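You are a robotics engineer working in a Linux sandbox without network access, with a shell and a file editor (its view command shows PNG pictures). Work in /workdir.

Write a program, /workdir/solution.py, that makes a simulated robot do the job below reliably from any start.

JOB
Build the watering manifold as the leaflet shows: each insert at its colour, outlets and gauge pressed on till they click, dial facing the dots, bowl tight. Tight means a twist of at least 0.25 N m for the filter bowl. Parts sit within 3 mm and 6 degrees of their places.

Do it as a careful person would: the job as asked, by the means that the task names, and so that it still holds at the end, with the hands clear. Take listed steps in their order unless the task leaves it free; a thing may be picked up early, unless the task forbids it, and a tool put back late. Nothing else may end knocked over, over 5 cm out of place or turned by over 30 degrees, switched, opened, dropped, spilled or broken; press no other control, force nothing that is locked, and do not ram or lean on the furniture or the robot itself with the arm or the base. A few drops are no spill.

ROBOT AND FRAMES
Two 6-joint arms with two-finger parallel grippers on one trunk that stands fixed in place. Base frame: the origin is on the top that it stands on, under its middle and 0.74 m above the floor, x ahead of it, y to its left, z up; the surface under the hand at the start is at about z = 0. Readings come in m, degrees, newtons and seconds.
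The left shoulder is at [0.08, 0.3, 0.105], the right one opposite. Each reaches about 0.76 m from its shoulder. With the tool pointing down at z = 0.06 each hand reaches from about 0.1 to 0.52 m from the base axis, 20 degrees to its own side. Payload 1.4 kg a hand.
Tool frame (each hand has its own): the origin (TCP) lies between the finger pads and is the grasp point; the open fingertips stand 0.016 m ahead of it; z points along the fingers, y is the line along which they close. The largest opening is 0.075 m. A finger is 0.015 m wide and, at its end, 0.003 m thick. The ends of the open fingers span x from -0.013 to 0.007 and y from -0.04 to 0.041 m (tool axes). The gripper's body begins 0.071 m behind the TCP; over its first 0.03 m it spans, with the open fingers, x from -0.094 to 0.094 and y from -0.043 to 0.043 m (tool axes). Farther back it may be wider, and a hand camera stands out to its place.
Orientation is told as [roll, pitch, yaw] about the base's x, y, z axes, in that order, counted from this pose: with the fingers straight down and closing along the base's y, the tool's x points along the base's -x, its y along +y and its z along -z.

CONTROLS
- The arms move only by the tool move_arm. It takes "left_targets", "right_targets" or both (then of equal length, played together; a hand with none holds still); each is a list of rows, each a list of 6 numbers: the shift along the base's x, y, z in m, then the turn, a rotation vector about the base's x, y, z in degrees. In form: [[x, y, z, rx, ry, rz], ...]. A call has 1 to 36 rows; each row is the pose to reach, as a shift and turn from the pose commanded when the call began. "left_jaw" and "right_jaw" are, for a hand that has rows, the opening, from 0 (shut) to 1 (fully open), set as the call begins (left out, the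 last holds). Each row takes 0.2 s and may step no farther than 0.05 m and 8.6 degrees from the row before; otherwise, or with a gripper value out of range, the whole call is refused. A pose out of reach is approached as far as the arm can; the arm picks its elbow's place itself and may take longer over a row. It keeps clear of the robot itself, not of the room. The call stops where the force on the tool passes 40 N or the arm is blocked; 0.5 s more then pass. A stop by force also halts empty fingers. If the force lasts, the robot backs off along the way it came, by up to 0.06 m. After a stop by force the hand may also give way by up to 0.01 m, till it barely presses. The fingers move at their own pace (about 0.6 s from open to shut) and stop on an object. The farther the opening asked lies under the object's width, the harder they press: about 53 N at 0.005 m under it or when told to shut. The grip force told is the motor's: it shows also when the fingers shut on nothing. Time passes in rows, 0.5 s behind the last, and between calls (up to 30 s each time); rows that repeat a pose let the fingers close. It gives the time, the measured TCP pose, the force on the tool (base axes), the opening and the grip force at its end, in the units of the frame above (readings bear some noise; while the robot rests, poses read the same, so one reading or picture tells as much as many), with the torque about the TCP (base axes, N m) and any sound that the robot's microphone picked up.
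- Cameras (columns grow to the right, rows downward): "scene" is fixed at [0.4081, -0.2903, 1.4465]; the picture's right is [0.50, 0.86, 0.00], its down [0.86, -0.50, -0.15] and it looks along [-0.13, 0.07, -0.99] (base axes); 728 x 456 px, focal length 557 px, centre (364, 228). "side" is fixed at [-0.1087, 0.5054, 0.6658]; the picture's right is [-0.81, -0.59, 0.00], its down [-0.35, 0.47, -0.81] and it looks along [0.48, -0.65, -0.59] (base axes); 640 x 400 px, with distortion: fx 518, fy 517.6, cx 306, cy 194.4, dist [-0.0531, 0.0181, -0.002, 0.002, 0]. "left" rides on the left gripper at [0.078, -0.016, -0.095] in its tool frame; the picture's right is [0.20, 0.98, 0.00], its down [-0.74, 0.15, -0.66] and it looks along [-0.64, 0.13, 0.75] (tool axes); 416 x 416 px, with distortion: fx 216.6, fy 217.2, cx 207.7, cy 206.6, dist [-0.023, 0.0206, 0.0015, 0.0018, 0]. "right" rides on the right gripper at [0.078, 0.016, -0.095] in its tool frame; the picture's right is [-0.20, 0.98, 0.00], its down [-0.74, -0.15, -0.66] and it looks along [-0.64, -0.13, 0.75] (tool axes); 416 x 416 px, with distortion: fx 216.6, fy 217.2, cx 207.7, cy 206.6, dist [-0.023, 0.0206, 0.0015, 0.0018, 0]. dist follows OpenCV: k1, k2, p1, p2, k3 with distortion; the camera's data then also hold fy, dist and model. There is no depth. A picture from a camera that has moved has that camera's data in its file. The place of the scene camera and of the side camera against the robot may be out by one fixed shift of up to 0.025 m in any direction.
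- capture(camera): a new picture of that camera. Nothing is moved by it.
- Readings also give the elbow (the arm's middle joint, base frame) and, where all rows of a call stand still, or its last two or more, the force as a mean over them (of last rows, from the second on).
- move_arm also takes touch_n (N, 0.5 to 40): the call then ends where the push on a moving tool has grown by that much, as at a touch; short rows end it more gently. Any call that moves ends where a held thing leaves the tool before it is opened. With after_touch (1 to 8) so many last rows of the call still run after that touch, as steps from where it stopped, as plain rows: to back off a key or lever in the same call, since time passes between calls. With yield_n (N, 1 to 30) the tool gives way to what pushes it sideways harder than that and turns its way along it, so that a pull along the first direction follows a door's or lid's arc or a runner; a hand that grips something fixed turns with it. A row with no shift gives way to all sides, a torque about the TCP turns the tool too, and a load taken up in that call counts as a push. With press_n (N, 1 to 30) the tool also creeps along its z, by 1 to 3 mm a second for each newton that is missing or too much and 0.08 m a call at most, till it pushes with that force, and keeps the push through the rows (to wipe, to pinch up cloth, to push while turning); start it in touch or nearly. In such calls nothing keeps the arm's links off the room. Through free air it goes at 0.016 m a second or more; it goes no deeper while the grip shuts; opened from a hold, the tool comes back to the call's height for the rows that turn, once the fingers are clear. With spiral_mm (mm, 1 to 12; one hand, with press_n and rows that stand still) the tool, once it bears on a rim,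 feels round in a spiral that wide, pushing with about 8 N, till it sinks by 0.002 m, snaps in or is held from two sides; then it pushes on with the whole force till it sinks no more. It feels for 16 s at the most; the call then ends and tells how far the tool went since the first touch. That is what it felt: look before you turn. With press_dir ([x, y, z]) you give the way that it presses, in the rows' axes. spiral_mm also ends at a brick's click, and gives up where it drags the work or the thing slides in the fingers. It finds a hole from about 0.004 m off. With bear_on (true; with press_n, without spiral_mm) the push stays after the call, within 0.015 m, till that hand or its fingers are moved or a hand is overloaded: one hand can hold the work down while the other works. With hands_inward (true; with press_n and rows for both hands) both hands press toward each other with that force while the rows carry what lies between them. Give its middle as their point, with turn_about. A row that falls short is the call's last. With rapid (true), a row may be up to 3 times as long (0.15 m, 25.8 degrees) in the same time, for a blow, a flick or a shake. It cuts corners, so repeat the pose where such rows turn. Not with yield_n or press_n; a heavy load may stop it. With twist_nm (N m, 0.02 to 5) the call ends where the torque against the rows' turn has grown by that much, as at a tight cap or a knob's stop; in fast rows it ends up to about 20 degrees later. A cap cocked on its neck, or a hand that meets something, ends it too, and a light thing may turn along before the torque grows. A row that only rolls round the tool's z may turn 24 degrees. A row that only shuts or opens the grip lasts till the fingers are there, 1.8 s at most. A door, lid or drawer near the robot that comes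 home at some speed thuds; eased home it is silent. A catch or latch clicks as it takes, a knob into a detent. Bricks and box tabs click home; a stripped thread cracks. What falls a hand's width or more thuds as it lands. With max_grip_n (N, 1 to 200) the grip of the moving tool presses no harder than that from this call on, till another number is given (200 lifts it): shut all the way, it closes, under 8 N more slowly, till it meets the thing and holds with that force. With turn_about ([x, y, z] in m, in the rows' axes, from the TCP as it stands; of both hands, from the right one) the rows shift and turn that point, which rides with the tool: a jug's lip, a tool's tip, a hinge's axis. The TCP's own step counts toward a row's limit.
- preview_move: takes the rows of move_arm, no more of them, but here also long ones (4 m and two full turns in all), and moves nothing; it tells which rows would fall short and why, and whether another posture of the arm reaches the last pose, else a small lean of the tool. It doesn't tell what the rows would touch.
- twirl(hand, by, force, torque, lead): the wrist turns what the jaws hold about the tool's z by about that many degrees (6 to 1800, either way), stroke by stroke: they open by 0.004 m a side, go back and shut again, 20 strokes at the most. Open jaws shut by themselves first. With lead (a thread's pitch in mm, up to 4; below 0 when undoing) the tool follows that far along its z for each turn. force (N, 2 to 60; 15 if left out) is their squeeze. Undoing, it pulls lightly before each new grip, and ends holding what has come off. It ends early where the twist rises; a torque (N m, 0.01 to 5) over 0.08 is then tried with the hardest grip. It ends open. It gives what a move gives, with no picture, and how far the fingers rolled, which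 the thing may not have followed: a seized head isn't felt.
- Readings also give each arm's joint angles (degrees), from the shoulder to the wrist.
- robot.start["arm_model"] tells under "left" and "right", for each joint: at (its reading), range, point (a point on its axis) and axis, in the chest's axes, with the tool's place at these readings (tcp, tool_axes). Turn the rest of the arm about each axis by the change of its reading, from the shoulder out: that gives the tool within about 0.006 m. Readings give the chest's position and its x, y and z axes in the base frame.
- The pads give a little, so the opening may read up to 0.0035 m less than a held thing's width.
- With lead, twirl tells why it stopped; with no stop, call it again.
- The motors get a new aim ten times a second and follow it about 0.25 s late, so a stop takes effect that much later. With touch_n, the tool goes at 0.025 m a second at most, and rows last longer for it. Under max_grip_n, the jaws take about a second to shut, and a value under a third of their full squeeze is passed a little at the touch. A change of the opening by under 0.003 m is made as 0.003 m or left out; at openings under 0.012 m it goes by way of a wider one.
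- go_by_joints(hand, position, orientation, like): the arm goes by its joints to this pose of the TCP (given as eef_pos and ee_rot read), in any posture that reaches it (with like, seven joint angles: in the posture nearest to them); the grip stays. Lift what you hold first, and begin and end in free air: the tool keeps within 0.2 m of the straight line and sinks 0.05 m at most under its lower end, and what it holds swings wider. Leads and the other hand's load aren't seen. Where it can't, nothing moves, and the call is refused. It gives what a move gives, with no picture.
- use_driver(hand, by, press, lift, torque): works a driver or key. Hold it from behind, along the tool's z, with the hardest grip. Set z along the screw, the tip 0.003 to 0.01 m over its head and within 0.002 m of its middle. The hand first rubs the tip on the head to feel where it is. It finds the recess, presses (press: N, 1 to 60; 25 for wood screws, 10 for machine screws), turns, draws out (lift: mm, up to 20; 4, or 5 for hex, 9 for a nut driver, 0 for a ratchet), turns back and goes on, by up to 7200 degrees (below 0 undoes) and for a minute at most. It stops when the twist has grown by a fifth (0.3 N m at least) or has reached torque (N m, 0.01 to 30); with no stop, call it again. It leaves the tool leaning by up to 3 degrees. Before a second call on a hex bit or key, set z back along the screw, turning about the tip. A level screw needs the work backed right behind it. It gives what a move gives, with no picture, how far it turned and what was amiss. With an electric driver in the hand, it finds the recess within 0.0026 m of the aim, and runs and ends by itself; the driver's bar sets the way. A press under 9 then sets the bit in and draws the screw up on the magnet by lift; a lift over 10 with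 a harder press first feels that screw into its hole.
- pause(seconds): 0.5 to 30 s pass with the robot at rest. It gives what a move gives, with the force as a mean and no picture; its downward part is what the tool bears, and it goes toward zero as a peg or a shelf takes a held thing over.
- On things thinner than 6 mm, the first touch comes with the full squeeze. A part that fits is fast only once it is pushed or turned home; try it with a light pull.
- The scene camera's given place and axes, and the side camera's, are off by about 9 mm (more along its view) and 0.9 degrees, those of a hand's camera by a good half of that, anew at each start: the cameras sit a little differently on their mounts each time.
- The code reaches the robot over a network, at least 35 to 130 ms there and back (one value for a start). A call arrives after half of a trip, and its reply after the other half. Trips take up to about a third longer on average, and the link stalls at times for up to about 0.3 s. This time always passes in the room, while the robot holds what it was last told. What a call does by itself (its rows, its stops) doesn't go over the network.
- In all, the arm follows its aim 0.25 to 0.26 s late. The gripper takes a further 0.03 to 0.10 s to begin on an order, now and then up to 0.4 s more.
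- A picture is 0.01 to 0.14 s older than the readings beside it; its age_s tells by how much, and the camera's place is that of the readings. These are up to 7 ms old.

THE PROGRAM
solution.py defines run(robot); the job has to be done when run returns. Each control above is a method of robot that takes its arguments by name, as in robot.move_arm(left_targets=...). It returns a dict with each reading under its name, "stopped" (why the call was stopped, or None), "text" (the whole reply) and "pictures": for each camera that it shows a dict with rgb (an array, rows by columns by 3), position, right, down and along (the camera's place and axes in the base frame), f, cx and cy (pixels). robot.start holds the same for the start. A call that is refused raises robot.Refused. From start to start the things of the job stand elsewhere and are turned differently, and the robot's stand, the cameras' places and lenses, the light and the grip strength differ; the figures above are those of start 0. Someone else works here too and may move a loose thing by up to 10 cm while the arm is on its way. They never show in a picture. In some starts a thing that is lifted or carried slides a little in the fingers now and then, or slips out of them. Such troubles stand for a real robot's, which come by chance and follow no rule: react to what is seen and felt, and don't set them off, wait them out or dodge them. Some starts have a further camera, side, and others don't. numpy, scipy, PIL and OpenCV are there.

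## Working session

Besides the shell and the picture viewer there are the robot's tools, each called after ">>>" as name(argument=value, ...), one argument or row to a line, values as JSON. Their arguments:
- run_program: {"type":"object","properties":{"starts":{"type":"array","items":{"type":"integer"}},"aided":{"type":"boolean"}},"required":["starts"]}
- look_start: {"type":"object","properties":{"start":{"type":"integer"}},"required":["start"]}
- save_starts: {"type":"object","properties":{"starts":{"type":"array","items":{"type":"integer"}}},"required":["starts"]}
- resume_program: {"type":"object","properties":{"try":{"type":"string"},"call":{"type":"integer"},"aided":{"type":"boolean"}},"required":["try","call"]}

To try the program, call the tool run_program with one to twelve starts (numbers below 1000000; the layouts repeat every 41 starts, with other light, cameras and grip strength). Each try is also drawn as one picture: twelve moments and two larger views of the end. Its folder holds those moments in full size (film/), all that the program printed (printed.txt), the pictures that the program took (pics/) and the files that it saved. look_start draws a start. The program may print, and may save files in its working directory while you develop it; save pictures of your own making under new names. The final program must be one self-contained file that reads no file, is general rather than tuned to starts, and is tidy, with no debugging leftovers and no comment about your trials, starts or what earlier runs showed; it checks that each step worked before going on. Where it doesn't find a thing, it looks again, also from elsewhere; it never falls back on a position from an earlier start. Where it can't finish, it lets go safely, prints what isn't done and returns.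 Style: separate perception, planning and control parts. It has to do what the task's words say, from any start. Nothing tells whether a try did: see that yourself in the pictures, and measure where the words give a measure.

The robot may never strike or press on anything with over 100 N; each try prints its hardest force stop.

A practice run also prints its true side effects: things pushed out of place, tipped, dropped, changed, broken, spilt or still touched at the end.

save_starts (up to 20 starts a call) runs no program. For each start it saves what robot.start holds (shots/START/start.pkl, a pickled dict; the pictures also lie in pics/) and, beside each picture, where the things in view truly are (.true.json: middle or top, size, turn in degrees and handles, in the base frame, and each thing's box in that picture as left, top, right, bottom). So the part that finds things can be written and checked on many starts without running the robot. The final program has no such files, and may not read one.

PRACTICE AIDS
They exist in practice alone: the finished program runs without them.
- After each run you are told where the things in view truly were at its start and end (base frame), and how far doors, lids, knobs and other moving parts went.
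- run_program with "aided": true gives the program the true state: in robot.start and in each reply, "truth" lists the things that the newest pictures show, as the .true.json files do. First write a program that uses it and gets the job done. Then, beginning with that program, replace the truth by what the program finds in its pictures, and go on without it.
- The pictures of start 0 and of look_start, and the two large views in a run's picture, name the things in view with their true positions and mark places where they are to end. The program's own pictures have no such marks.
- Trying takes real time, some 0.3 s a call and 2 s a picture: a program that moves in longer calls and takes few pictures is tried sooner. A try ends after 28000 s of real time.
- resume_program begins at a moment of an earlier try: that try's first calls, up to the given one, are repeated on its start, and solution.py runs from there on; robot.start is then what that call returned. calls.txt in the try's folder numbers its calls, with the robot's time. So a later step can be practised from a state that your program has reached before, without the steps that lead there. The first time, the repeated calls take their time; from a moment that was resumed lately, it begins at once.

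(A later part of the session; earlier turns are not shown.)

View /workdir/v/a.png

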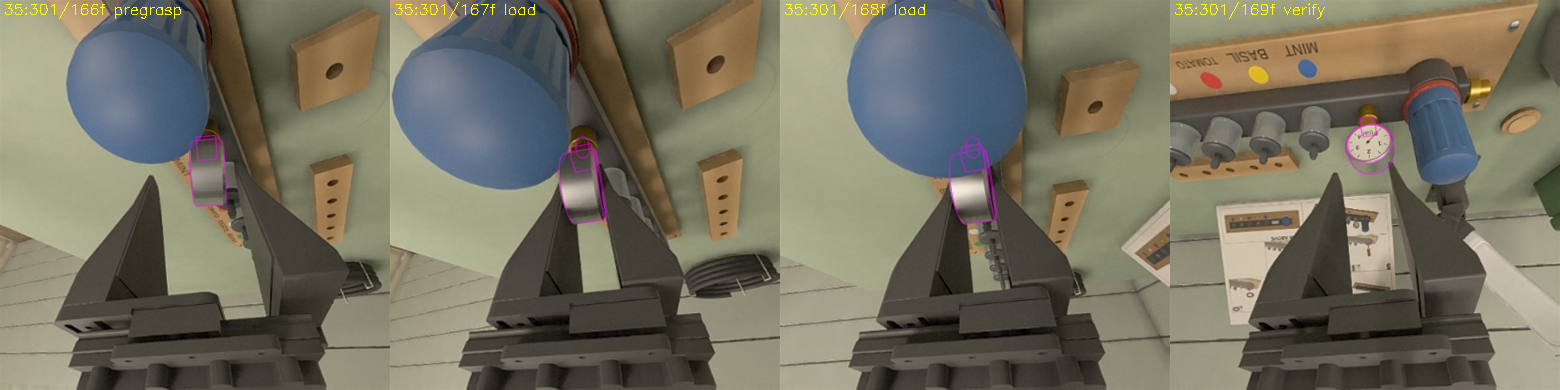

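```bash
cd /workdir; ls; wc src/*
```

```text
__pycache__
ba.py
ba0.pkl
ba1.pkl
ba2.pkl
ba2.py
ba3.py
boards.pkl
build.py
cal.pkl
cand.py
close.pkl
d2.py
dev.py
ed.py
fing.pkl
fing.py
fing2.pkl
fing2.py
gauge.pkl
kin.py
km.py
lab.pkl
lint.py
m.py
m2.py
m3.py
materials.txt
mont.py
o.sh
pics
play.py
py
runs
sb.sh
shots
sol.py
sol_t22.py
solution.py
src
src_bak28
src_bak29
src_bak31
src_bak33
src_bak34
start0
t1.py
t10.py
t11.py
t12.py
t13.py
t14.py
t15.py
t16.py
t17.py
t18.py
t19.py
t2.py
t20.py
t21.py
t22.py
t23.py
t24.py
t25.py
t26.py
t27.py
t28.py
t29.py
t3.py
t30.py
t31.py
t4.py
t5.py
t6.py
t7.py
t8.py
t9.py
tab.py
train.py
v
why.py
worlds.pkl
x0.py
x1.py
x2.py
x3.py
x4.py
x5.py
x6.py
x7.py
x8.py
x9.py
xa.py
xb.py
xlib.py
xr.py
   168    837   5998 src/a_geometry.py
   218   1108   9143 src/b_models.py
  1073   6811  53872 src/c_perception.py
   609   4101  30035 src/d_planning.py
   191    974   8624 src/e_control.py
   688   3555  33650 src/f_job.py
  2947  17386 141322 total
```

```bash
cd /workdir; cat src/e_control.py
```

```text
# ======================================================================================
# Control
# ======================================================================================

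PLAY = np.array([0.4, 0.5, 0.5, 0.25, 0.3, 0.3])    # how far each joint trails its command
STIFFNESS = np.array([80.0, 80, 80, 10, 10, 10])    # of each joint, N m per radian
BACKLASH = 0.16                                     # of the swing joint, unseen by its reading
STALL = 3.0                                         # how far the tool stays behind once it is held up
ROW_SHIFT, ROW_TURN, CALL_ROWS = 42.0, 7.5, 36


def told_tool(reply, side):
    pose = shift(*np.array(reply[f"{side}_eef_pos"]) * 1000)
    pose[:3, :3] = Rotation.from_euler("xyz", reply[f"{side}_ee_rot"], degrees=True).as_matrix()
    return pose @ DOWN


class Setback(Exception):
    """A step went wrong, but may be tried again."""


class NoWay(Setback):
    """No arm can be brought to where it is needed."""


class Arm:
    """One arm with its hand and camera. Poses are true ones, by way of the calibration."""

    def __init__(self, robot, side):
        self.robot, self.side = robot, side
        self.read, self.slack = None, 0.0
        self.note(robot.start)
        self.aim = self.read        # the joint angles that are commanded
        self.adrift = False         # whether the aim is known only roughly
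        self.trim = np.zeros(6)     # how much more than their play the joints have lately needed to be led by
        picture = robot.start["pictures"][side]
        self.calibration = Calibration(side, inverse(told_tool(robot.start, side)) @ told_camera(picture))
        mount = find_camera_mount([picture], self.calibration.mount, self.opening)
        if mount is not None:
            self.calibration.set_mount(mount)
        self.waiting = self.joints
        self.clicks = 0
        self.reluctance = 0.0       # added to the cost of each transfer that this arm makes

    def note(self, reply):
        read = solve_joints(self.side, told_tool(reply, self.side))
        if np.isnan(read).any():
            swing, shoulder, _, elbow, wrist, bend, roll = reply[f"{self.side}_joint angles"]
            sign = 1 if self.side == "right" else -1
            read = np.array([sign * swing, shoulder, elbow, wrist, sign * (bend - 90), sign * roll])
        if self.read is not None:
            self.slack = np.clip(self.slack - (read[0] - self.read[0]), -BACKLASH, BACKLASH)
        self.read = read
        self.reply = reply  #DBG
        self.opening = reply[f"{self.side}_opening"] * 1000
        self.twist = reply[f"{self.side}_ft_torque"][2]
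        self.force = np.array(reply[f"{self.side}_contact_force"])  #DBG
        return reply

    @property
    def joints(self):
        return self.read + (self.slack, 0, 0, 0, 0, 0)

    @property
    def tool(self):
        return self.calibration.tool(self.joints)

    def joints_for(self, tool):
        return self.calibration.readings_for(tool)

    def effects(self, point):
        """For each joint: how a degree of it shifts a point of the tool and turns the tool."""
        tool = self.tool
        return np.array([gap(tool, self.calibration.tool(self.joints + 0.1 * step), point) * 10 for step in np.eye(6)])

    def send(self, rows, jaw=None, **options):
        """Plays rows of shifts (mm) and turns, counted from the commanded pose."""
        arguments = {f"{self.side}_targets": (np.array(rows, float) * (0.001, 0.001, 0.001, 1, 1, 1)).tolist()}
        if jaw is not None:
            arguments[f"{self.side}_jaw"] = float(np.clip(jaw / FULL_OPENING, 0, 1))
        lead = self.aim - self.read
        try:
            reply = self.note(self.robot.move_arm(**arguments, **options))
        except self.robot.Refused as refusal:
            raise Setback(f"a move was refused: {refusal}") from refusal
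        self.clicks += any(sound in str(reply.get("heard")) for sound in ("snap", "click"))
        if reply["stopped"]:
            self.aim, self.adrift = self.read, False
            raise Setback(f"the {self.side} arm was {reply['stopped']}")
        if any("out of reach" in key for key in reply):
            self.aim, self.adrift = self.read + lead, True
            raise Setback(f"the {self.side} arm fell short")

    def play(self, aims, **options):
        """Commands the joints through the aims."""
        aims = np.clip(aims, JOINT_LOW - 1, JOINT_HIGH + 1)
        poses = [forward(self.side, aim) for aim in self.paced([self.aim, *aims])]
        while len(poses) > 1:
            self.send([gap(poses[0], pose) for pose in poses[1:CALL_ROWS + 1]], **options)
            poses = poses[CALL_ROWS:]
        self.aim = aims[-1]

    def follow(self, path, **options):
        """Runs the joints through the path, leading each by its play."""
        trend = np.tanh(np.diff([self.joints, *path], axis=0) / 0.15)
        self.play(path + PLAY * trend + self.trim, **options)
        self.trim = np.clip(self.trim + np.clip(0.3 * np.abs(trend[-1]) * (path[-1] - self.joints), -0.2, 0.2), -1, 1)

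    def paced(self, aims):
        """The aims, with as many in between as the limits of a row ask for."""
        paced = [aims[0]]
        for start, end in zip(aims, aims[1:]):
            for count in itertools.count(1):
                steps = np.linspace(start, end, count + 1)
                poses = [forward(self.side, step) for step in steps]
                gaps = np.array([gap(a, b) for a, b in zip(poses, poses[1:])])
                if length(gaps[:, :3]).max() < ROW_SHIFT and length(gaps[:, 3:]).max() < ROW_TURN:
                    break
            paced += list(steps[1:])
        return paced

    def line(self, goal, step=15.0, **options):
        """Moves the tool straight to the goal."""
        start = self.tool
        way = gap(start, goal)
        count = int(max(length(way[:3]) / step, length(way[3:]) / 6)) + 1
        path = [self.joints_for(nudged(start, way * k / count)) for k in range(1, count + 1)]
        if joint_margin(np.array(path)).min() < -2:
            raise Setback(f"the {self.side} arm doesn't reach that far")
        self.follow(path, **options)

    def settle(self, goal, within=0.7, point=(0, 0, 0), tries=6):
        """Corrects the pose until a point of the tool is within so many mm of its goal."""
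        weights = np.array([1, 1, 0.4, 0.7, 0.7, 0.4])
        for _ in range(tries):
            tool = self.tool
            miss = gap(tool, goal, point) * weights
            if length(miss) < within:
                break
            effect = self.effects(point) * weights
            self.follow([self.joints + np.linalg.solve(effect @ effect.T + 0.2 * np.eye(6), effect @ miss)])

    def grip(self, opening, force=200):
        self.send([np.zeros(6)], opening, max_grip_n=force)

    def bending(self, point):
        """How far each joint gives for each newton that a point of the tool bears straight down."""
        return -self.effects(point)[:, 2] / 1000 / RAD / STIFFNESS / RAD

    def push(self, force, point):
        """Bears straight down on a point of the tool, leading each joint by what it gives."""
        bent = force * self.bending(point)
        aim = self.read + bent + PLAY * np.tanh(bent * RAD * STIFFNESS / 0.1)
        self.play(np.linspace(self.aim, aim, 4)[1:])
        self.trim = np.zeros(6)

    def descend(self, tools):
        """Lowers the tool through the poses, two at a time, till it stays behind them since it bears on something."""
        for k in range(0, len(tools), 2):
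            self.follow([self.joints_for(tool) for tool in tools[k:k + 2]])
            if self.tool[2, 3] - tools[k:k + 2][-1][2, 3] > STALL:
                break

    def relax(self):
        """Stops bearing on what the hand touches."""
        self.play([self.read])
        self.trim = np.zeros(6)

    def come_to_rest(self):
        for _ in range(8):
            before = self.tool
            self.note(self.robot.pause(seconds=0.5))
            if length(gap(before, self.tool)) < 0.5:
                break

    def find_aim(self):
        """In free air the arm comes to rest where it is commanded."""
        if self.adrift:
            self.come_to_rest()
            self.aim, self.adrift = self.read, False
        self.trim = np.zeros(6)

    def look(self):
        self.come_to_rest()
        picture = self.robot.capture(camera=self.side)["pictures"][self.side]
        view = View(picture, self.tool @ self.calibration.mount)
        view.picture = picture  #DBG
        hide_gripper(view, self.tool, self.opening)
        return view
```

```bash
cd /workdir; sed -n 1,330p src/f_job.py
```

```text
# ======================================================================================
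# The job
# ======================================================================================

GRIP_FORCE = {"screen": 15, "bowl": 30}
CLICKING, LOOSE_FITS = ("outlet", "gauge"), ("ring", "screen")
PUSHES, FIRM_PUSH = (5, 10, 16, 22, 28, 34), 25     # N
MOST_BEND = 17.0                        # of a joint in a push; for more, the part is taken again from above
RETRY_OFFSETS = (0, 1.5, -1.5)          # toward the camera's side, for the tries with one grasp
FEELING_RADII = (1.5, 2.5, 3.5)
THREAD_PITCH, THREAD_TURNS = 3.0, 3.2
BOWL_HOLD, BOWL_OPENING = inverse(shift(z=48) @ DOWN @ shift(5, 0, 0)), 64
# The bowl is run on with a grip that slips before the thread can suffer, then tightened with firmer ones.
# The twists are readings, which hold some 0.1 N m of the wrist's own friction.
RUNNING_GRIP, TIGHTENING_GRIPS, SNUG_TWIST, TIGHT_TWIST = 12, (24, 40), 0.24, 0.55
MISHAPS = (Setback, ValueError, IndexError, cv2.error)      # a picture may leave a fit with nothing to work on


@dataclass
class Load:
    """A part in a hand, with the hold that it had when it was last known for sure."""
    arm: Arm
    kind: str
    grasp: Grasp
    anchor: np.ndarray
    entries: int = 0        # how often it was lowered into its seat

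    @property
    def part(self):
        return Thing(self.kind, self.arm.tool @ self.grasp.hold)

    @property
    def is_gripped(self):
        return -3.5 < self.arm.opening - self.grasp.width < 4


@contextlib.contextmanager
def charging(grasp):
    """Puts a setback down to the grasp, so that another one is preferred from then on."""
    try:
        yield
    except Setback:
        grasp.cost += 3
        raise


class Job:
    def __init__(self, robot):
        self.robot = robot
        self.arms = [Arm(robot, "right"), Arm(robot, "left")]
        self.arms[1].reluctance = 2.5
        self.world = None
        self.load = None
        self.begun = None           # the part that was let go last, while it is known to be there
        self.misled = None          # where the camera was for a part that then wasn't picked up
        self.missed = None          # where a part didn't show when the hand was over it
        self.astray = None          # where a part was last known that has gone to some other place

    # ----- Getting about. -----

    def room(self, arm, without=None):
        return room_for(arm, self.arms, self.world, without)

    def hand(self, arm):
        """Points of the hand and of what it holds, with wide margins while the arm isn't calibrated."""
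        opening = round(arm.opening)
        points, margins = hand_points(arm.side, opening, opening)
        if self.load is not None and self.load.arm is arm:
            held = place(self.load.grasp.hold, SHAPES[self.load.kind].points[::4])
            points, margins = np.vstack([points, held]), np.r_[margins, np.ones(len(held))]
        return points, margins + (30 if len(arm.calibration.sightings) < 4 else 0)

    def nearest_arm(self, point):
        return min(self.arms, key=lambda arm: length(point - ARM_BASE[arm.side]) + 60 * arm.reluctance)

    def travel(self, arm, goal):
        """Takes the arm to a posture, once the other one is out of the way."""
        for other in self.arms:
            if other is not arm and length(other.joints - other.waiting) > 5:
                self.park(other)
        arm.find_aim()
        path = plan_route(arm, self.room(arm), goal, self.hand(arm))
        if path is None:
            raise NoWay("there is no free way")
        arm.follow([path[0], *path[:-1], *path[-2:]])

    def lift(self, arm):
        """Raises the hand off the work."""
        hand = self.hand(arm)
        height = min(place(arm.tool, hand[0])[:, 2].min() + 25, 150)
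        arm.line(arm.calibration.tool(raised(arm, arm.joints, hand, height)), 7)

    def park(self, arm, swings=None):
        arm.find_aim()
        for swing in swings or ((-55, -20, 20) if arm.side == "right" else (20, 0, -20)):
            path = plan_route(arm, self.room(arm), folded(swing), self.hand(arm))
            if path is not None:
                arm.follow(path)
                arm.waiting = arm.joints
                return
        raise Setback(f"the {arm.side} arm can't be drawn back")

    # ----- Seeing. -----

    def hide_robot(self, view, arms):
        hide_robot(view, {arm.side: arm.joints + arm.calibration.error(arm.joints) for arm in arms}, 20)

    def survey(self):
        """Takes in the scene camera's picture, with the board as its landmark."""
        picture = self.robot.capture(camera="scene")["pictures"]["scene"]
        view = View(picture, told_camera(picture))
        seen = find_board(view).pose
        if self.world is None:
            self.world = World(flat(*seen[:2, 3], heading(seen[:, 0])))
        view.pose = self.world.board @ inverse(seen) @ view.pose
        self.hide_robot(view, self.arms)
        view.picture = picture  #DBG
        self.world.survey(view)
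        shot(view, self.world.things, "survey")  #DBG

    def survey_twice(self):
        """Surveys the bench with the right arm drawn back to either side in turn, since it hides some of it."""
        for swings in ((35, 0, -55), None):
            self.park(self.arms[0], swings)
            self.park(self.arms[1])
            self.survey()

    def calibrate(self, arm):
        """Learns how the arm truly stands, from several views of the board."""
        calibration, leading = arm.calibration, arm is self.arms[0]
        for tour in range(3):
            if len(calibration.sightings) >= 6:
                return
            for posture in calibration_views(arm, self.room(arm), self.world.board, self.hand(arm), tour):
                self.travel(arm, posture)
                view, board = arm.look(), self.world.board
                pivot = view.on_plane([view.centre - (0, 60)], 30)[0]
                doubt = np.interp(len(calibration.sightings), (0, 1, 4), (70, 25, 10))
                fit = sight_board(view, board, self.world.mounted(), pivot, doubt)
                trace("calibrate", posture.round(), fit and (fit.support, fit.share, gap(board, fit.pose, place(inverse(board), pivot))))  #DBG
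                if fit is not None:
                    calibration.add(arm.joints, view, fit, place(inverse(board), pivot))
                    self.world.move(calibration.solve(board, leading) @ inverse(board))
        if len(calibration.sightings) < 6:
            arm.reluctance += 5
            raise Setback(f"the {arm.side} hand's camera doesn't find the board")

    def look_at(self, arm, point, **options):
        """A close picture of the point, taken by this arm if it can."""
        others = [other for other in self.arms if other is not arm and length(point - ARM_BASE[other.side]) < 600]
        for looking in (arm, *others):
            self.calibrate(looking)
            postures = viewpoints(looking, self.room(looking), point, self.hand(looking), **options)
            for posture in itertools.islice(postures, 0, 17, 8):
                with contextlib.suppress(NoWay):
                    self.travel(looking, posture)
                    view = looking.look()
                    self.hide_robot(view, [other for other in self.arms if other is not looking])
                    return view
        raise NoWay("there is no place to look from")

    def search(self, seat):
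        """Looks for the seat's part: in the seat, from above, and then from near by all over the bench."""
        start, self.astray = self.world.board[:3, 3] if self.astray is None else self.astray, None
        if length((start - seat.pose(self.world.board)[:3, 3])[:2]) < 25 and start[2] > 0:
            with contextlib.suppress(Setback):
                return self.verify(self.nearest_arm(start), seat)
        self.astray = None
        self.survey_twice()
        points = search_points(self.world, start * (1, 1, 0) + 15 * UP)
        while not self.world.loose(seat.kind):
            if not points:
                raise Setback("it isn't seen anywhere")
            point = points.pop(0)
            with contextlib.suppress(Setback):
                view = self.look_at(self.nearest_arm(point), point, distances=(230, 280))
                self.world.observe(view, point, 220)
                shot(view, self.world.things, "search_" + seat.kind)  #DBG
        return None

    def choose(self, seat):
        """The arm and the loose part with which the seat is easiest to fill."""
        options = []
        for part in self.world.loose(seat.kind):
            transfer = plan_part(part, seat, self.arms, self.world)
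            arm, cost = (transfer.arm, transfer.cost) if transfer else (self.nearest_arm(part.middle), 100)
            options.append((cost, arm, part))
        return min(options, key=lambda option: option[0])[1:]

    def sight_part(self, arm, part, **options):
        """Takes in a close picture of a part and its neighbours. Gives it, and the part as it shows there or None."""
        view, known = self.look_at(arm, part.middle, **options), list(self.world.things)
        self.world.observe(view, part.middle, 170)
        shot(view, self.world.things, "inspect_" + part.kind)  #DBG
        seen = min((thing for thing in self.world.loose(part.kind) if thing not in known),
                   key=lambda thing: length(thing.middle - part.middle), default=None)
        if seen is not None and (part not in self.world.things or length(seen.middle - part.middle) < 40):
            self.world.forget(part)
            return view, seen
        return view, None

    def inspect(self, arm, part):
        """The part as close pictures show it."""
        seen = None
        with contextlib.suppress(NoWay):
            is_upright_bowl = part.kind == "bowl" and not 45 < lean(part.pose) < 135
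            view, seen = self.sight_part(arm, part, slant=35 if is_upright_bowl else 15, avoid=self.misled)
            self.misled = view.eye
            if seen is None:
                view, seen = self.sight_part(arm, part, slant=30, avoid=view.eye, distances=(210, 260, 330))
            if seen is not None and seen.kind in COLOURS:
                seen = self.sight_part(arm, seen, slant=35, avoid=view.eye)[1] or seen
                cross_check(view, seen)
            for _ in range(2):
                if seen is not None and seen.kind == "gauge" and (abs(facing(view, seen.pose)) < 0.45 or seen.share < 0.5):
                    view, again = self.sight_part(arm, seen, slant=45, avoid=view.eye, axis=seen.pose[:3, 1])
                    seen = again or seen
        if seen is None:
            self.world.doubt(part)
            self.astray = part.middle
            raise Setback("it isn't where it was seen")
        return seen

    def check_load(self, seated=False):
        """Measures how the part sits in the hand; gives the rest of the picture.

        In its seat a part is half hidden, so what is measured there isn't built on later.
        """
        load = self.load
        arm, view, part = load.arm, load.arm.look(), load.part
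        if not load.is_gripped:
            raise Setback("it has slipped")
        part.sunk = seated and load.kind == "gauge"
        close = self.world.unblocked(view_of_load(view, arm.tool, arm.opening), part)
        fit = sight_load(close, part.shape, arm.tool, load.anchor, load.entries > 0 and not seated)
        hold = inverse(arm.tool) @ fit.pose
        slide = gap(load.anchor, hold, SHAPES[load.kind].middle)
        trace("load", slide, fit.support, fit.share, arm.opening)  #DBG
        shot(view, [Thing(load.kind, fit.pose)], "load")  #DBG
        if fit.share > 0.35:
            load.grasp.hold = hold
            if length(slide * (1, 1, 1, 0.5, 0.5, 0.5)) > 4 and not seated:
                load.anchor = hold
        return view.without(load.part.points)

    def sight_seat(self, view, seat, board):
        """The board as a picture near the seat shows it."""
        fit = sight_uprights(view, board) if seat.kind == "gauge" else None
        fit = fit or sight_board(view, board, self.world.mounted(), place(board, (seat.x, 0, 50)), 2.5)
        trace("sight", fit and (fit.support, fit.share, gap(board, fit.pose, (seat.x, 0, 50))))  #DBG
        return fit.pose if fit else board

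    def views_of(self, arm, part):
        """Pictures of a part in its seat that are slanted enough to tell its height, as many as are asked for."""
        view = arm.look()
        sight = view.eye - part.middle
        if part.kind != "gauge" and length(sight) < 200 and unit(sight)[2] < np.cos(22 * RAD):
            yield view
        for _ in range(2):
            view = self.look_at(arm, part.middle, slant=50, avoid=view.eye, axis=self.world.board[:3, 1])
            yield view

    def verify(self, arm, seat, part=None):
        """Measures how a part stands in its seat."""
        self.world.forget(part)
        part, self.begun = Thing(seat.kind, seat.pose(self.world.board), seat.kind in PEGS), None
        self.world.things.append(part)
        try:
            for view in self.views_of(arm, part):
                board = self.sight_seat(view.without(part.points), seat, self.world.board)
                view = self.world.unblocked(view, part)
                fit = sight_seated(view, seat.kind, seat.pose(board))
                trace("verify", seat.name, gap(seat.pose(np.eye(4)), inverse(board) @ fit.pose), fit.support, fit.share, truth_near(fit.pose))  #DBG
                shot(view, [Thing(part.kind, fit.pose, part.kind in PEGS)], "verify")  #DBG
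                if bears_out(view, part, fit):
                    part.pose, self.begun = self.world.board @ inverse(board) @ fit.pose, part
                    if seat.is_filled(self.world.board, part.pose):
                        break
        finally:
            if self.begun is None:
                self.world.forget(part)
                self.astray = part.middle
        if self.begun is None:
            raise Setback("it isn't seen in its place")

    # ----- Handling. -----

    def sight_pick(self, part, transfer, room, hand):
        """Looks at a part from just over it. Gives the tool's pose for picking it up as it shows there.

        A part that doesn't show, as in the hand's shade, is trusted to be there once it has been found there anew.
        """
        view = self.world.unblocked(transfer.arm.look(), part)
        fit = sight_placed(view, part)
        trace("pregrasp", gap(part.pose, fit.pose, part.shape.middle), fit.support, fit.share)  #DBG
        shot(view, [Thing(part.kind, fit.pose, part.sunk)], "pregrasp")  #DBG
        if not bears_out(view, part, fit):
            if self.missed is None or length(part.middle - self.missed) > 12:
                self.missed, self.astray = part.middle, part.middle if part.middle[2] > BODY_TOP else None
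                raise Setback("it isn't where it was seen")
            if fit.share < 0.4:
                return transfer.pick
        meant, part.pose = fit.pose @ inverse(part.pose) @ transfer.pick, fit.pose
        planned, left = (least_gap(transfer.arm, room, tool, hand) for tool in (transfer.pick, meant))
        if left < min(planned, 0) - 5:
            self.begun = part
            raise Setback("the hand has no room as the part lies now")
        return meant

    def reach_around(self, part, transfer):
        """Lowers the open fingers around a part, a little aside if they are held up. Gives the pose that was meant."""
        arm, grasp = transfer.arm, transfer.grasp
        room, hand = self.room(arm, part), hand_points(arm.side, grasp.opening, grasp.opening)
        arm.grip(grasp.opening + 20)
        with charging(grasp):
            self.travel(arm, arm.joints_for(backed(transfer.pick, 25)))
        meant = self.sight_pick(part, transfer, room, hand)
        with charging(grasp):
            for least in (0, 2, 3.5):
                goal = roomier(room, hand, transfer.pick, least) @ meant
                arm.line(backed(goal, 16), jaw=grasp.opening)
                arm.settle(backed(goal, 16), 1.2 if length(gap(goal, meant)) < 0.5 else 0.8, (0, 0, 10), 3)
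                arm.line(goal, 8)
                arm.settle(goal, 1.0, (0, 0, 10), 3)
                trace("reached", gap(meant, goal)[:2], gap(goal, arm.tool), arm.force)  #DBG
                if gap(goal, arm.tool)[2] < 4.5:
                    return meant
            raise Setback("the fingers are held up")
```

```bash
cd /workdir; sed -n 330,700p src/f_job.py
```

```text
            raise Setback("the fingers are held up")

    def pick(self, part, transfer):
        """Closes the hand on a part."""
        arm, grasp = transfer.arm, transfer.grasp
        self.calibrate(arm)
        meant = self.reach_around(part, transfer)
        hold = between_fingers(inverse(arm.tool) @ meant @ grasp.hold, grasp.hold)
        arm.grip(0, GRIP_FORCE.get(part.kind, 200))
        trace("gripped", arm.opening)  #DBG
        load = Load(arm, part.kind, Grasp(hold, grasp.width, grasp.opening), hold)
        if not load.is_gripped:
            arm.grip(grasp.opening)
            grasp.cost += 1
            raise Setback("the fingers didn't get hold of it")
        self.world.forget(part)
        self.load, self.misled, self.missed, arm.clicks = load, None, None, 0

    def release(self):
        """Opens the hand and lifts it off the part, which is given back."""
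        arm, part = self.load.arm, self.load.part
        arm.grip(self.load.grasp.opening)
        self.load = None
        self.world.things.append(part)
        if abs(arm.tool[2, 1]) > 0.15:
            arm.line(backed(arm.tool, 20), 7)
        self.lift(arm)
        return part

    def carry(self, transfer):
        """Takes the part in the hand to just over where the transfer puts it. Gives its pose there."""
        self.travel(transfer.arm, transfer.arm.joints_for(shift(z=transfer.station.rise) @ transfer.put))
        return transfer.put @ self.load.grasp.hold

    def set_down(self, pose):
        """Lowers the part to the pose and lets go."""
        self.check_load()
        arm, hold = self.load.arm, self.load.grasp.hold
        tool = pose @ inverse(hold)
        arm.line(shift(z=6) @ tool)
        arm.settle(shift(z=6) @ tool, 1.2, place(hold, SHAPES[self.load.kind].middle), 2)
        arm.descend([shift(z=z) @ tool for z in (3, 0, -2, -4, -6, -8)])
        arm.relax()
        trace("set down", gap(pose, self.load.part.pose), arm.force)  #DBG
        self.begun = self.release()
        self.begun.pose = pose

    def enter(self, seat, spin):
        """Brings the part over its seat by eye and lowers it in. Gives the board as the hand sees it."""
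        load, arm, board = self.load, self.load.arm, self.world.board

        def tool_at(height):
            tool = over_seat(seat, board, load.grasp.hold, arm.calibration.mount, spin, height)
            return shift(*RETRY_OFFSETS[load.entries % len(RETRY_OFFSETS)] * np.cross(tool[:3, 1], -UP)) @ tool

        for rise, tries in ((8, 0), (3, 4), (3, 4)):
            board = self.sight_seat(self.check_load(), seat, board)
            goal = tool_at(seat.clear + rise)
            if length(gap(arm.tool, goal)[:3]) > 3:
                arm.line(goal)
            arm.settle(goal, 0.7, load.grasp.hold[:3, 3], tries)
        trace("aligned", gap(goal, arm.tool, load.grasp.hold[:3, 3]))  #DBG
        load.entries, seat.fast = load.entries + 1, False
        arm.follow([arm.joints_for(tool_at(height)) for height in (seat.clear + 1, seat.clear - 1.5)])
        if seat.kind == "ring":
            arm.settle(tool_at(seat.clear - 2), 0.6, load.grasp.hold[:3, 3], 4)
        else:
            self.feel_in(seat, board, tool_at)
        trace("lowered", self.off_seat(seat, board), arm.force)  #DBG
        return board

    def feel_in(self, seat, board, tool_at):
        """Lowers the part into its seat. Where it is held up early, it circles under a light push to find the way."""
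        arm, height = self.load.arm, seat.clear - 1
        for radius in (*FEELING_RADII, None):
            arm.descend([tool_at(z) for z in np.arange(height - 2, seat.home - 6, -2.0)])
            height = seat.home + self.off_seat(seat, board)[2]
            if height < max(seat.caught, seat.entered + 5) or radius is None:
                break
            trace("feel", radius, self.off_seat(seat, board), arm.force)  #DBG
            arm.follow([arm.joints_for(shift(*step) @ tool_at(height - 5)) for step in circle(radius, count=10)])
            height = max(seat.home + self.off_seat(seat, board)[2], seat.home)

    def turn_in(self, seat, spin):
        """Turns a gauge that stands in its port to the spin. Gives the board as the hand sees it, or None."""
        load, arm, board = self.load, self.load.arm, self.world.board
        hand = hand_points(arm.side, load.grasp.width, load.grasp.width)
        for _ in range(2):
            board = self.sight_seat(self.check_load(seated=True), seat, board)
            angle = wrap(spin - heading((inverse(board) @ load.part.pose)[:, 0]))
            trace("turn in", angle, self.off_seat(seat, board), arm.force)  #DBG
            if abs(angle) > 0.7:
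                tools = plan_turn(arm, self.room(arm), hand, load.part.pose[:3, 3], angle)
                if tools is None:
                    return None if abs(angle) > 2 else board
                arm.follow(arm.joints_for(np.array(tools)))
        return board

    def off_seat(self, seat, board):
        """How far the foot of the part in the hand is from home, along the board's axes."""
        return place(inverse(seat.pose(board)), self.load.part.pose[:3, 3])

    def press_home(self, seat, board):
        """Pushes harder step by step, till the part is home, has plainly missed, or the wrist can't bear more.

        True if it has clicked; an insert needs a firm push, or one with a grasp that was taken for that.
        """
        arm, foot, force = self.load.arm, self.load.grasp.hold[:3, 3], 0
        with contextlib.suppress(Setback):
            for force in np.minimum(PUSHES, MOST_BEND / np.abs(arm.bending(foot)).max()):
                if seat.kind in CLICKING and arm.clicks:
                    break
                arm.push(force, foot)
                height = seat.home + self.off_seat(seat, board)[2]
                trace("push", force, self.off_seat(seat, board), lean(self.load.part.pose), arm.force)  #DBG
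                if force > 15 and height > min(seat.clear - force / 7, seat.entered + 5):
                    break
                if force > FIRM_PUSH and height < seat.home + 1 and seat.kind not in CLICKING:
                    break
        arm.push(0, foot)
        return arm.clicks > 0 if seat.kind in CLICKING else force > FIRM_PUSH or self.load.entries == 0

    def screw_down(self, seat, board):
        """Turns the bowl on, stroke by stroke. True once it is tight."""
        arm, height = self.load.arm, seat.entered
        spin = heading((inverse(board) @ arm.tool @ BOWL_HOLD)[:, 0])

        def tool_at(angle, sunk=0.0):
            return seat.pose(board, height - sunk) @ turn(2, angle) @ inverse(BOWL_HOLD)

        def turn_to(angle, gripping=True):
            angles = np.linspace(spin, angle, int(abs(angle - spin) / 7) + 2)[1:]
            sunk = (1 + THREAD_PITCH * (first - angles) / 360) * gripping
            arm.follow([arm.joints_for(tool_at(*step)) for step in zip(angles, sunk)])
            trace("  turn", angle, arm.twist, arm.opening, arm.reply[arm.side + "_grasp_force"], arm.force)  #DBG
            return angle

        hand = hand_points(arm.side, self.load.grasp.width, BOWL_OPENING)
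        first, last = stroke_ends(arm, self.room(arm), hand, tool_at, spin)
        self.load.grasp.opening, turned = BOWL_OPENING, 0.0
        arm.grip(BOWL_OPENING)
        arm.line(tool_at(spin))
        while first - last > 40 and turned < 360 * (THREAD_TURNS + 2):
            arm.grip(BOWL_OPENING)
            spin = turn_to(first, gripping=False)
            arm.settle(tool_at(first), 0.8)
            arm.grip(0, RUNNING_GRIP)
            while spin > last + 20 and (spin == first or arm.twist < SNUG_TWIST):
                spin = turn_to(max(spin - 40, last + 18))
            for force in TIGHTENING_GRIPS if arm.twist >= SNUG_TWIST else ():
                arm.grip(0, force)
                for _ in range(6):
                    spin = turn_to(spin - 1.5)
                    if arm.twist > TIGHT_TWIST:
                        arm.relax()
                        return True
            turned += first - spin
        return False

    def check_entered(self, seat, board):
        """Makes sure that the part in the hand is far enough in its seat to stay there. Gives the board."""
        board = self.sight_seat(self.check_load(seated=True), seat, board)
        trace("fastened", self.off_seat(seat, board))  #DBG
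        aside = length((self.load.part.middle - seat.pose(board)[:3, 3])[:2])
        if aside > 7 or seat.home + self.off_seat(seat, board)[2] > min(seat.caught, seat.clear - 6):
            raise Setback("it doesn't go in")
        return board

    def fasten(self, seat, board):
        """Makes the part in the hand fast in its seat, lets go of it and looks at it."""
        arm = self.load.arm
        if seat.kind in (*COLOURS, *CLICKING):
            seat.fast |= self.press_home(seat, board)
        else:
            arm.relax()
        if seat.kind != "ring" and not arm.clicks:
            board = self.check_entered(seat, board)
        if seat.kind == "bowl":
            seat.fast = self.screw_down(seat, board)
        self.verify(arm, seat, self.release())

    def leave_in(self, seat, board):
        """Lets go of a part that stands loosely in its seat, in order to take it again in another way."""
        self.load.arm.relax()
        pose = inverse(self.check_entered(seat, board)) @ self.load.part.pose
        part = self.begun = self.release()
        part.pose, part.sunk = seat.pose(self.world.board, seat.entered - 2) @ turn(2, heading(pose[:, 0])), True

    def end_in(self, seat, board, transfer):
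        (self.fasten if transfer.is_last else self.leave_in)(seat, board)

    def tamp(self, seat):
        """Presses a ring that has cocked on the neck down with the fingertips."""
        ring, self.begun = self.begun, None
        arm = self.nearest_arm(ring.middle)
        tools = plan_tamp(arm, self.room(arm, ring), seat, self.world.board, ring)
        if tools is None:
            raise Setback("the hand can't get at it")
        arm.grip(TAMP_OPENING)
        self.travel(arm, arm.joints_for(tools[0]))
        aside = self.sight_seat(arm.look().without(ring.points), seat, self.world.board) @ inverse(self.world.board)
        _, start, end = aside @ np.array(tools)
        arm.line(start)
        arm.settle(start, 0.8, (0, 0, FINGER_TIP), 4)
        for tool in np.linspace(start, shift(z=-4) @ end, 4)[1:]:
            arm.line(tool, 3)
        trace("tamped", gap(end, arm.tool), arm.force)  #DBG
        self.lift(arm)
        self.verify(arm, seat, ring)

    def rake(self, part):
        """Draws a part nearer that lies too far off to be gripped."""
        for arm in sorted(self.arms, key=lambda arm: length(part.middle - ARM_BASE[arm.side])):
            is_far = length(part.middle - ARM_BASE[arm.side]) > 600
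            tools = plan_rake(arm, self.room(arm, part), part) if is_far else None
            if tools is not None:
                self.calibrate(arm)
                arm.grip(0, 10)
                self.travel(arm, arm.joints_for(tools[0]))
                arm.settle(tools[0], 2, (0, 0, FINGER_TIP), 3)
                trace("rake", arm.side, part.middle, tools[1][:3, 3], gap(tools[0], arm.tool))  #DBG
                arm.line(tools[1], 5)
                arm.line(tools[2], 3)
                return self.lift(arm)
        raise Setback("the hand can't get at it")

    def lay_aside(self):
        """Puts the part in the hand on the bench in any way that it can. It may topple there."""
        transfer = plan_put_down(self.load.part, self.arms, self.world, (self.load.arm, self.load.grasp))
        if transfer is None:
            raise Setback("there is no place for it")
        self.set_down(self.carry(transfer))
        self.begun = None

    def deliver(self, seat):
        """Takes the part in the hand to its seat, or to where it can be taken again in a better way."""
        load = self.load
        self.lift(load.arm)
        self.check_load()
        held, regrasp = (load.arm, load.grasp), load.entries >= len(RETRY_OFFSETS)
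        transfer = plan_part(load.part, seat, self.arms, self.world, held, regrasp)
        if transfer is None:
            return self.lay_aside()
        trace("deliver", transfer.cost, transfer.chain)  #DBG
        pose = self.carry(transfer)
        if transfer.station.seat is None:
            self.set_down(pose)
        else:
            self.end_in(seat, self.enter(seat, transfer.spin(self.world.board)), transfer)

    def fetch(self, seat):
        """Picks up a part for the seat. One that stands in the seat already is made fast instead."""
        known = self.begun is not None and self.begun.kind == seat.kind
        part = self.begun if known else self.inspect(*self.choose(seat))
        if seat.has_cocked(self.world.board, part):
            self.begun = part
            return self.tamp(seat)
        transfer, self.begun = plan_part(part, seat, self.arms, self.world), None
        if transfer is None:
            return self.rake(part)
        trace("fetch", part.middle, lean(part.pose), transfer.cost, transfer.chain, transfer.grasp.hold[:3, 3], transfer.grasp.opening)  #DBG
        self.pick(part, transfer)
        if seat.holds(self.world.board, part.pose) and transfer.station.seat is seat:
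            board = self.turn_in(seat, transfer.spin(self.world.board)) if seat.kind == "gauge" else self.world.board
            if board is not None:
                self.end_in(seat, board, transfer)

    def advance(self, seat):
        """Takes one step toward filling the seat. True once it is filled."""
        if self.load is not None:
            self.deliver(seat)
        elif self.astray is not None or not self.world.loose(seat.kind):
            self.search(seat)
        else:
            self.fetch(seat)
        part = self.begun
        is_fast = seat.fast or seat.kind in LOOSE_FITS
        if part is None or part.kind != seat.kind or not is_fast or not seat.is_filled(self.world.board, part.pose):
            return False
        part.pose, part.mounted, self.begun = seat.pose(self.world.board), True, None
        return True

    def recover(self):
        """Gets the hands clear after a setback, and finds out whether the part is still held."""
        for arm in self.arms:
            if length(arm.joints - arm.waiting) > 5:
                with contextlib.suppress(Setback):
                    arm.follow([raised(arm, arm.joints, self.hand(arm), min(arm.tool[2, 3] + 15, 150))])
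        if self.load is not None and self.load.arm.opening < 2:
            self.load, self.astray = None, self.load.part.middle

    def put_away(self):
        """Puts down a part that is still in a hand."""
        for _ in range(3):
            if self.load is not None:
                try:
                    self.lay_aside()
                except MISHAPS:
                    self.recover()

    # ----- The whole job. -----

    def fill(self, seat):
        """True once the seat is filled."""
        trace("=====", seat.name)  #DBG
        setbacks = []
        for _ in range(30):
            try:
                if self.advance(seat):
                    return True
            except MISHAPS as setback:
                print(f"{seat.name}: {setback}")
                trace("SETBACK", setback, "" if isinstance(setback, Setback) else __import__("traceback").format_exc())  #DBG
                self.recover()
                setbacks.append(str(setback))
                if len(setbacks) > 3 and len(set(setbacks[-4:])) == 1 and self.load is None or len(setbacks) > 10:
                    break
        self.put_away()
        return False

    def prepare(self):
        """Finds the board, calibrates the right arm on it and surveys the bench. True if that has worked."""
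        for _ in range(3):
            try:
                self.survey()
                self.park(self.arms[1])
                self.calibrate(self.arms[0])
                self.survey_twice()
                return True
            except MISHAPS as setback:
                print(f"getting ready: {setback}")
                trace("SETBACK", setback, __import__("traceback").format_exc())  #DBG
        return False

    def build(self, steps):
        """Fills the seats step by step, and strikes each off. Within a step, one that fails gets another turn."""
        for seats in steps:
            for seat in seats * 2:
                if seat in seats and self.load is None and self.fill(seat):
                    seats.remove(seat)
                    checkpoint(self, seat)  #DBG
            if seats:
                return

    def withdraw(self):
        self.put_away()
        for arm in self.arms:
            with contextlib.suppress(Setback):
                self.park(arm)


def run(robot):
    job, steps = Job(robot), leaflet_steps()
    if job.prepare():
        job.build(steps)
    if job.world is not None:
        job.withdraw()
    left = [seat.name for seats in steps for seat in seats]
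    print("Not done: " + ", ".join(left) if left else "The manifold is built.")
```

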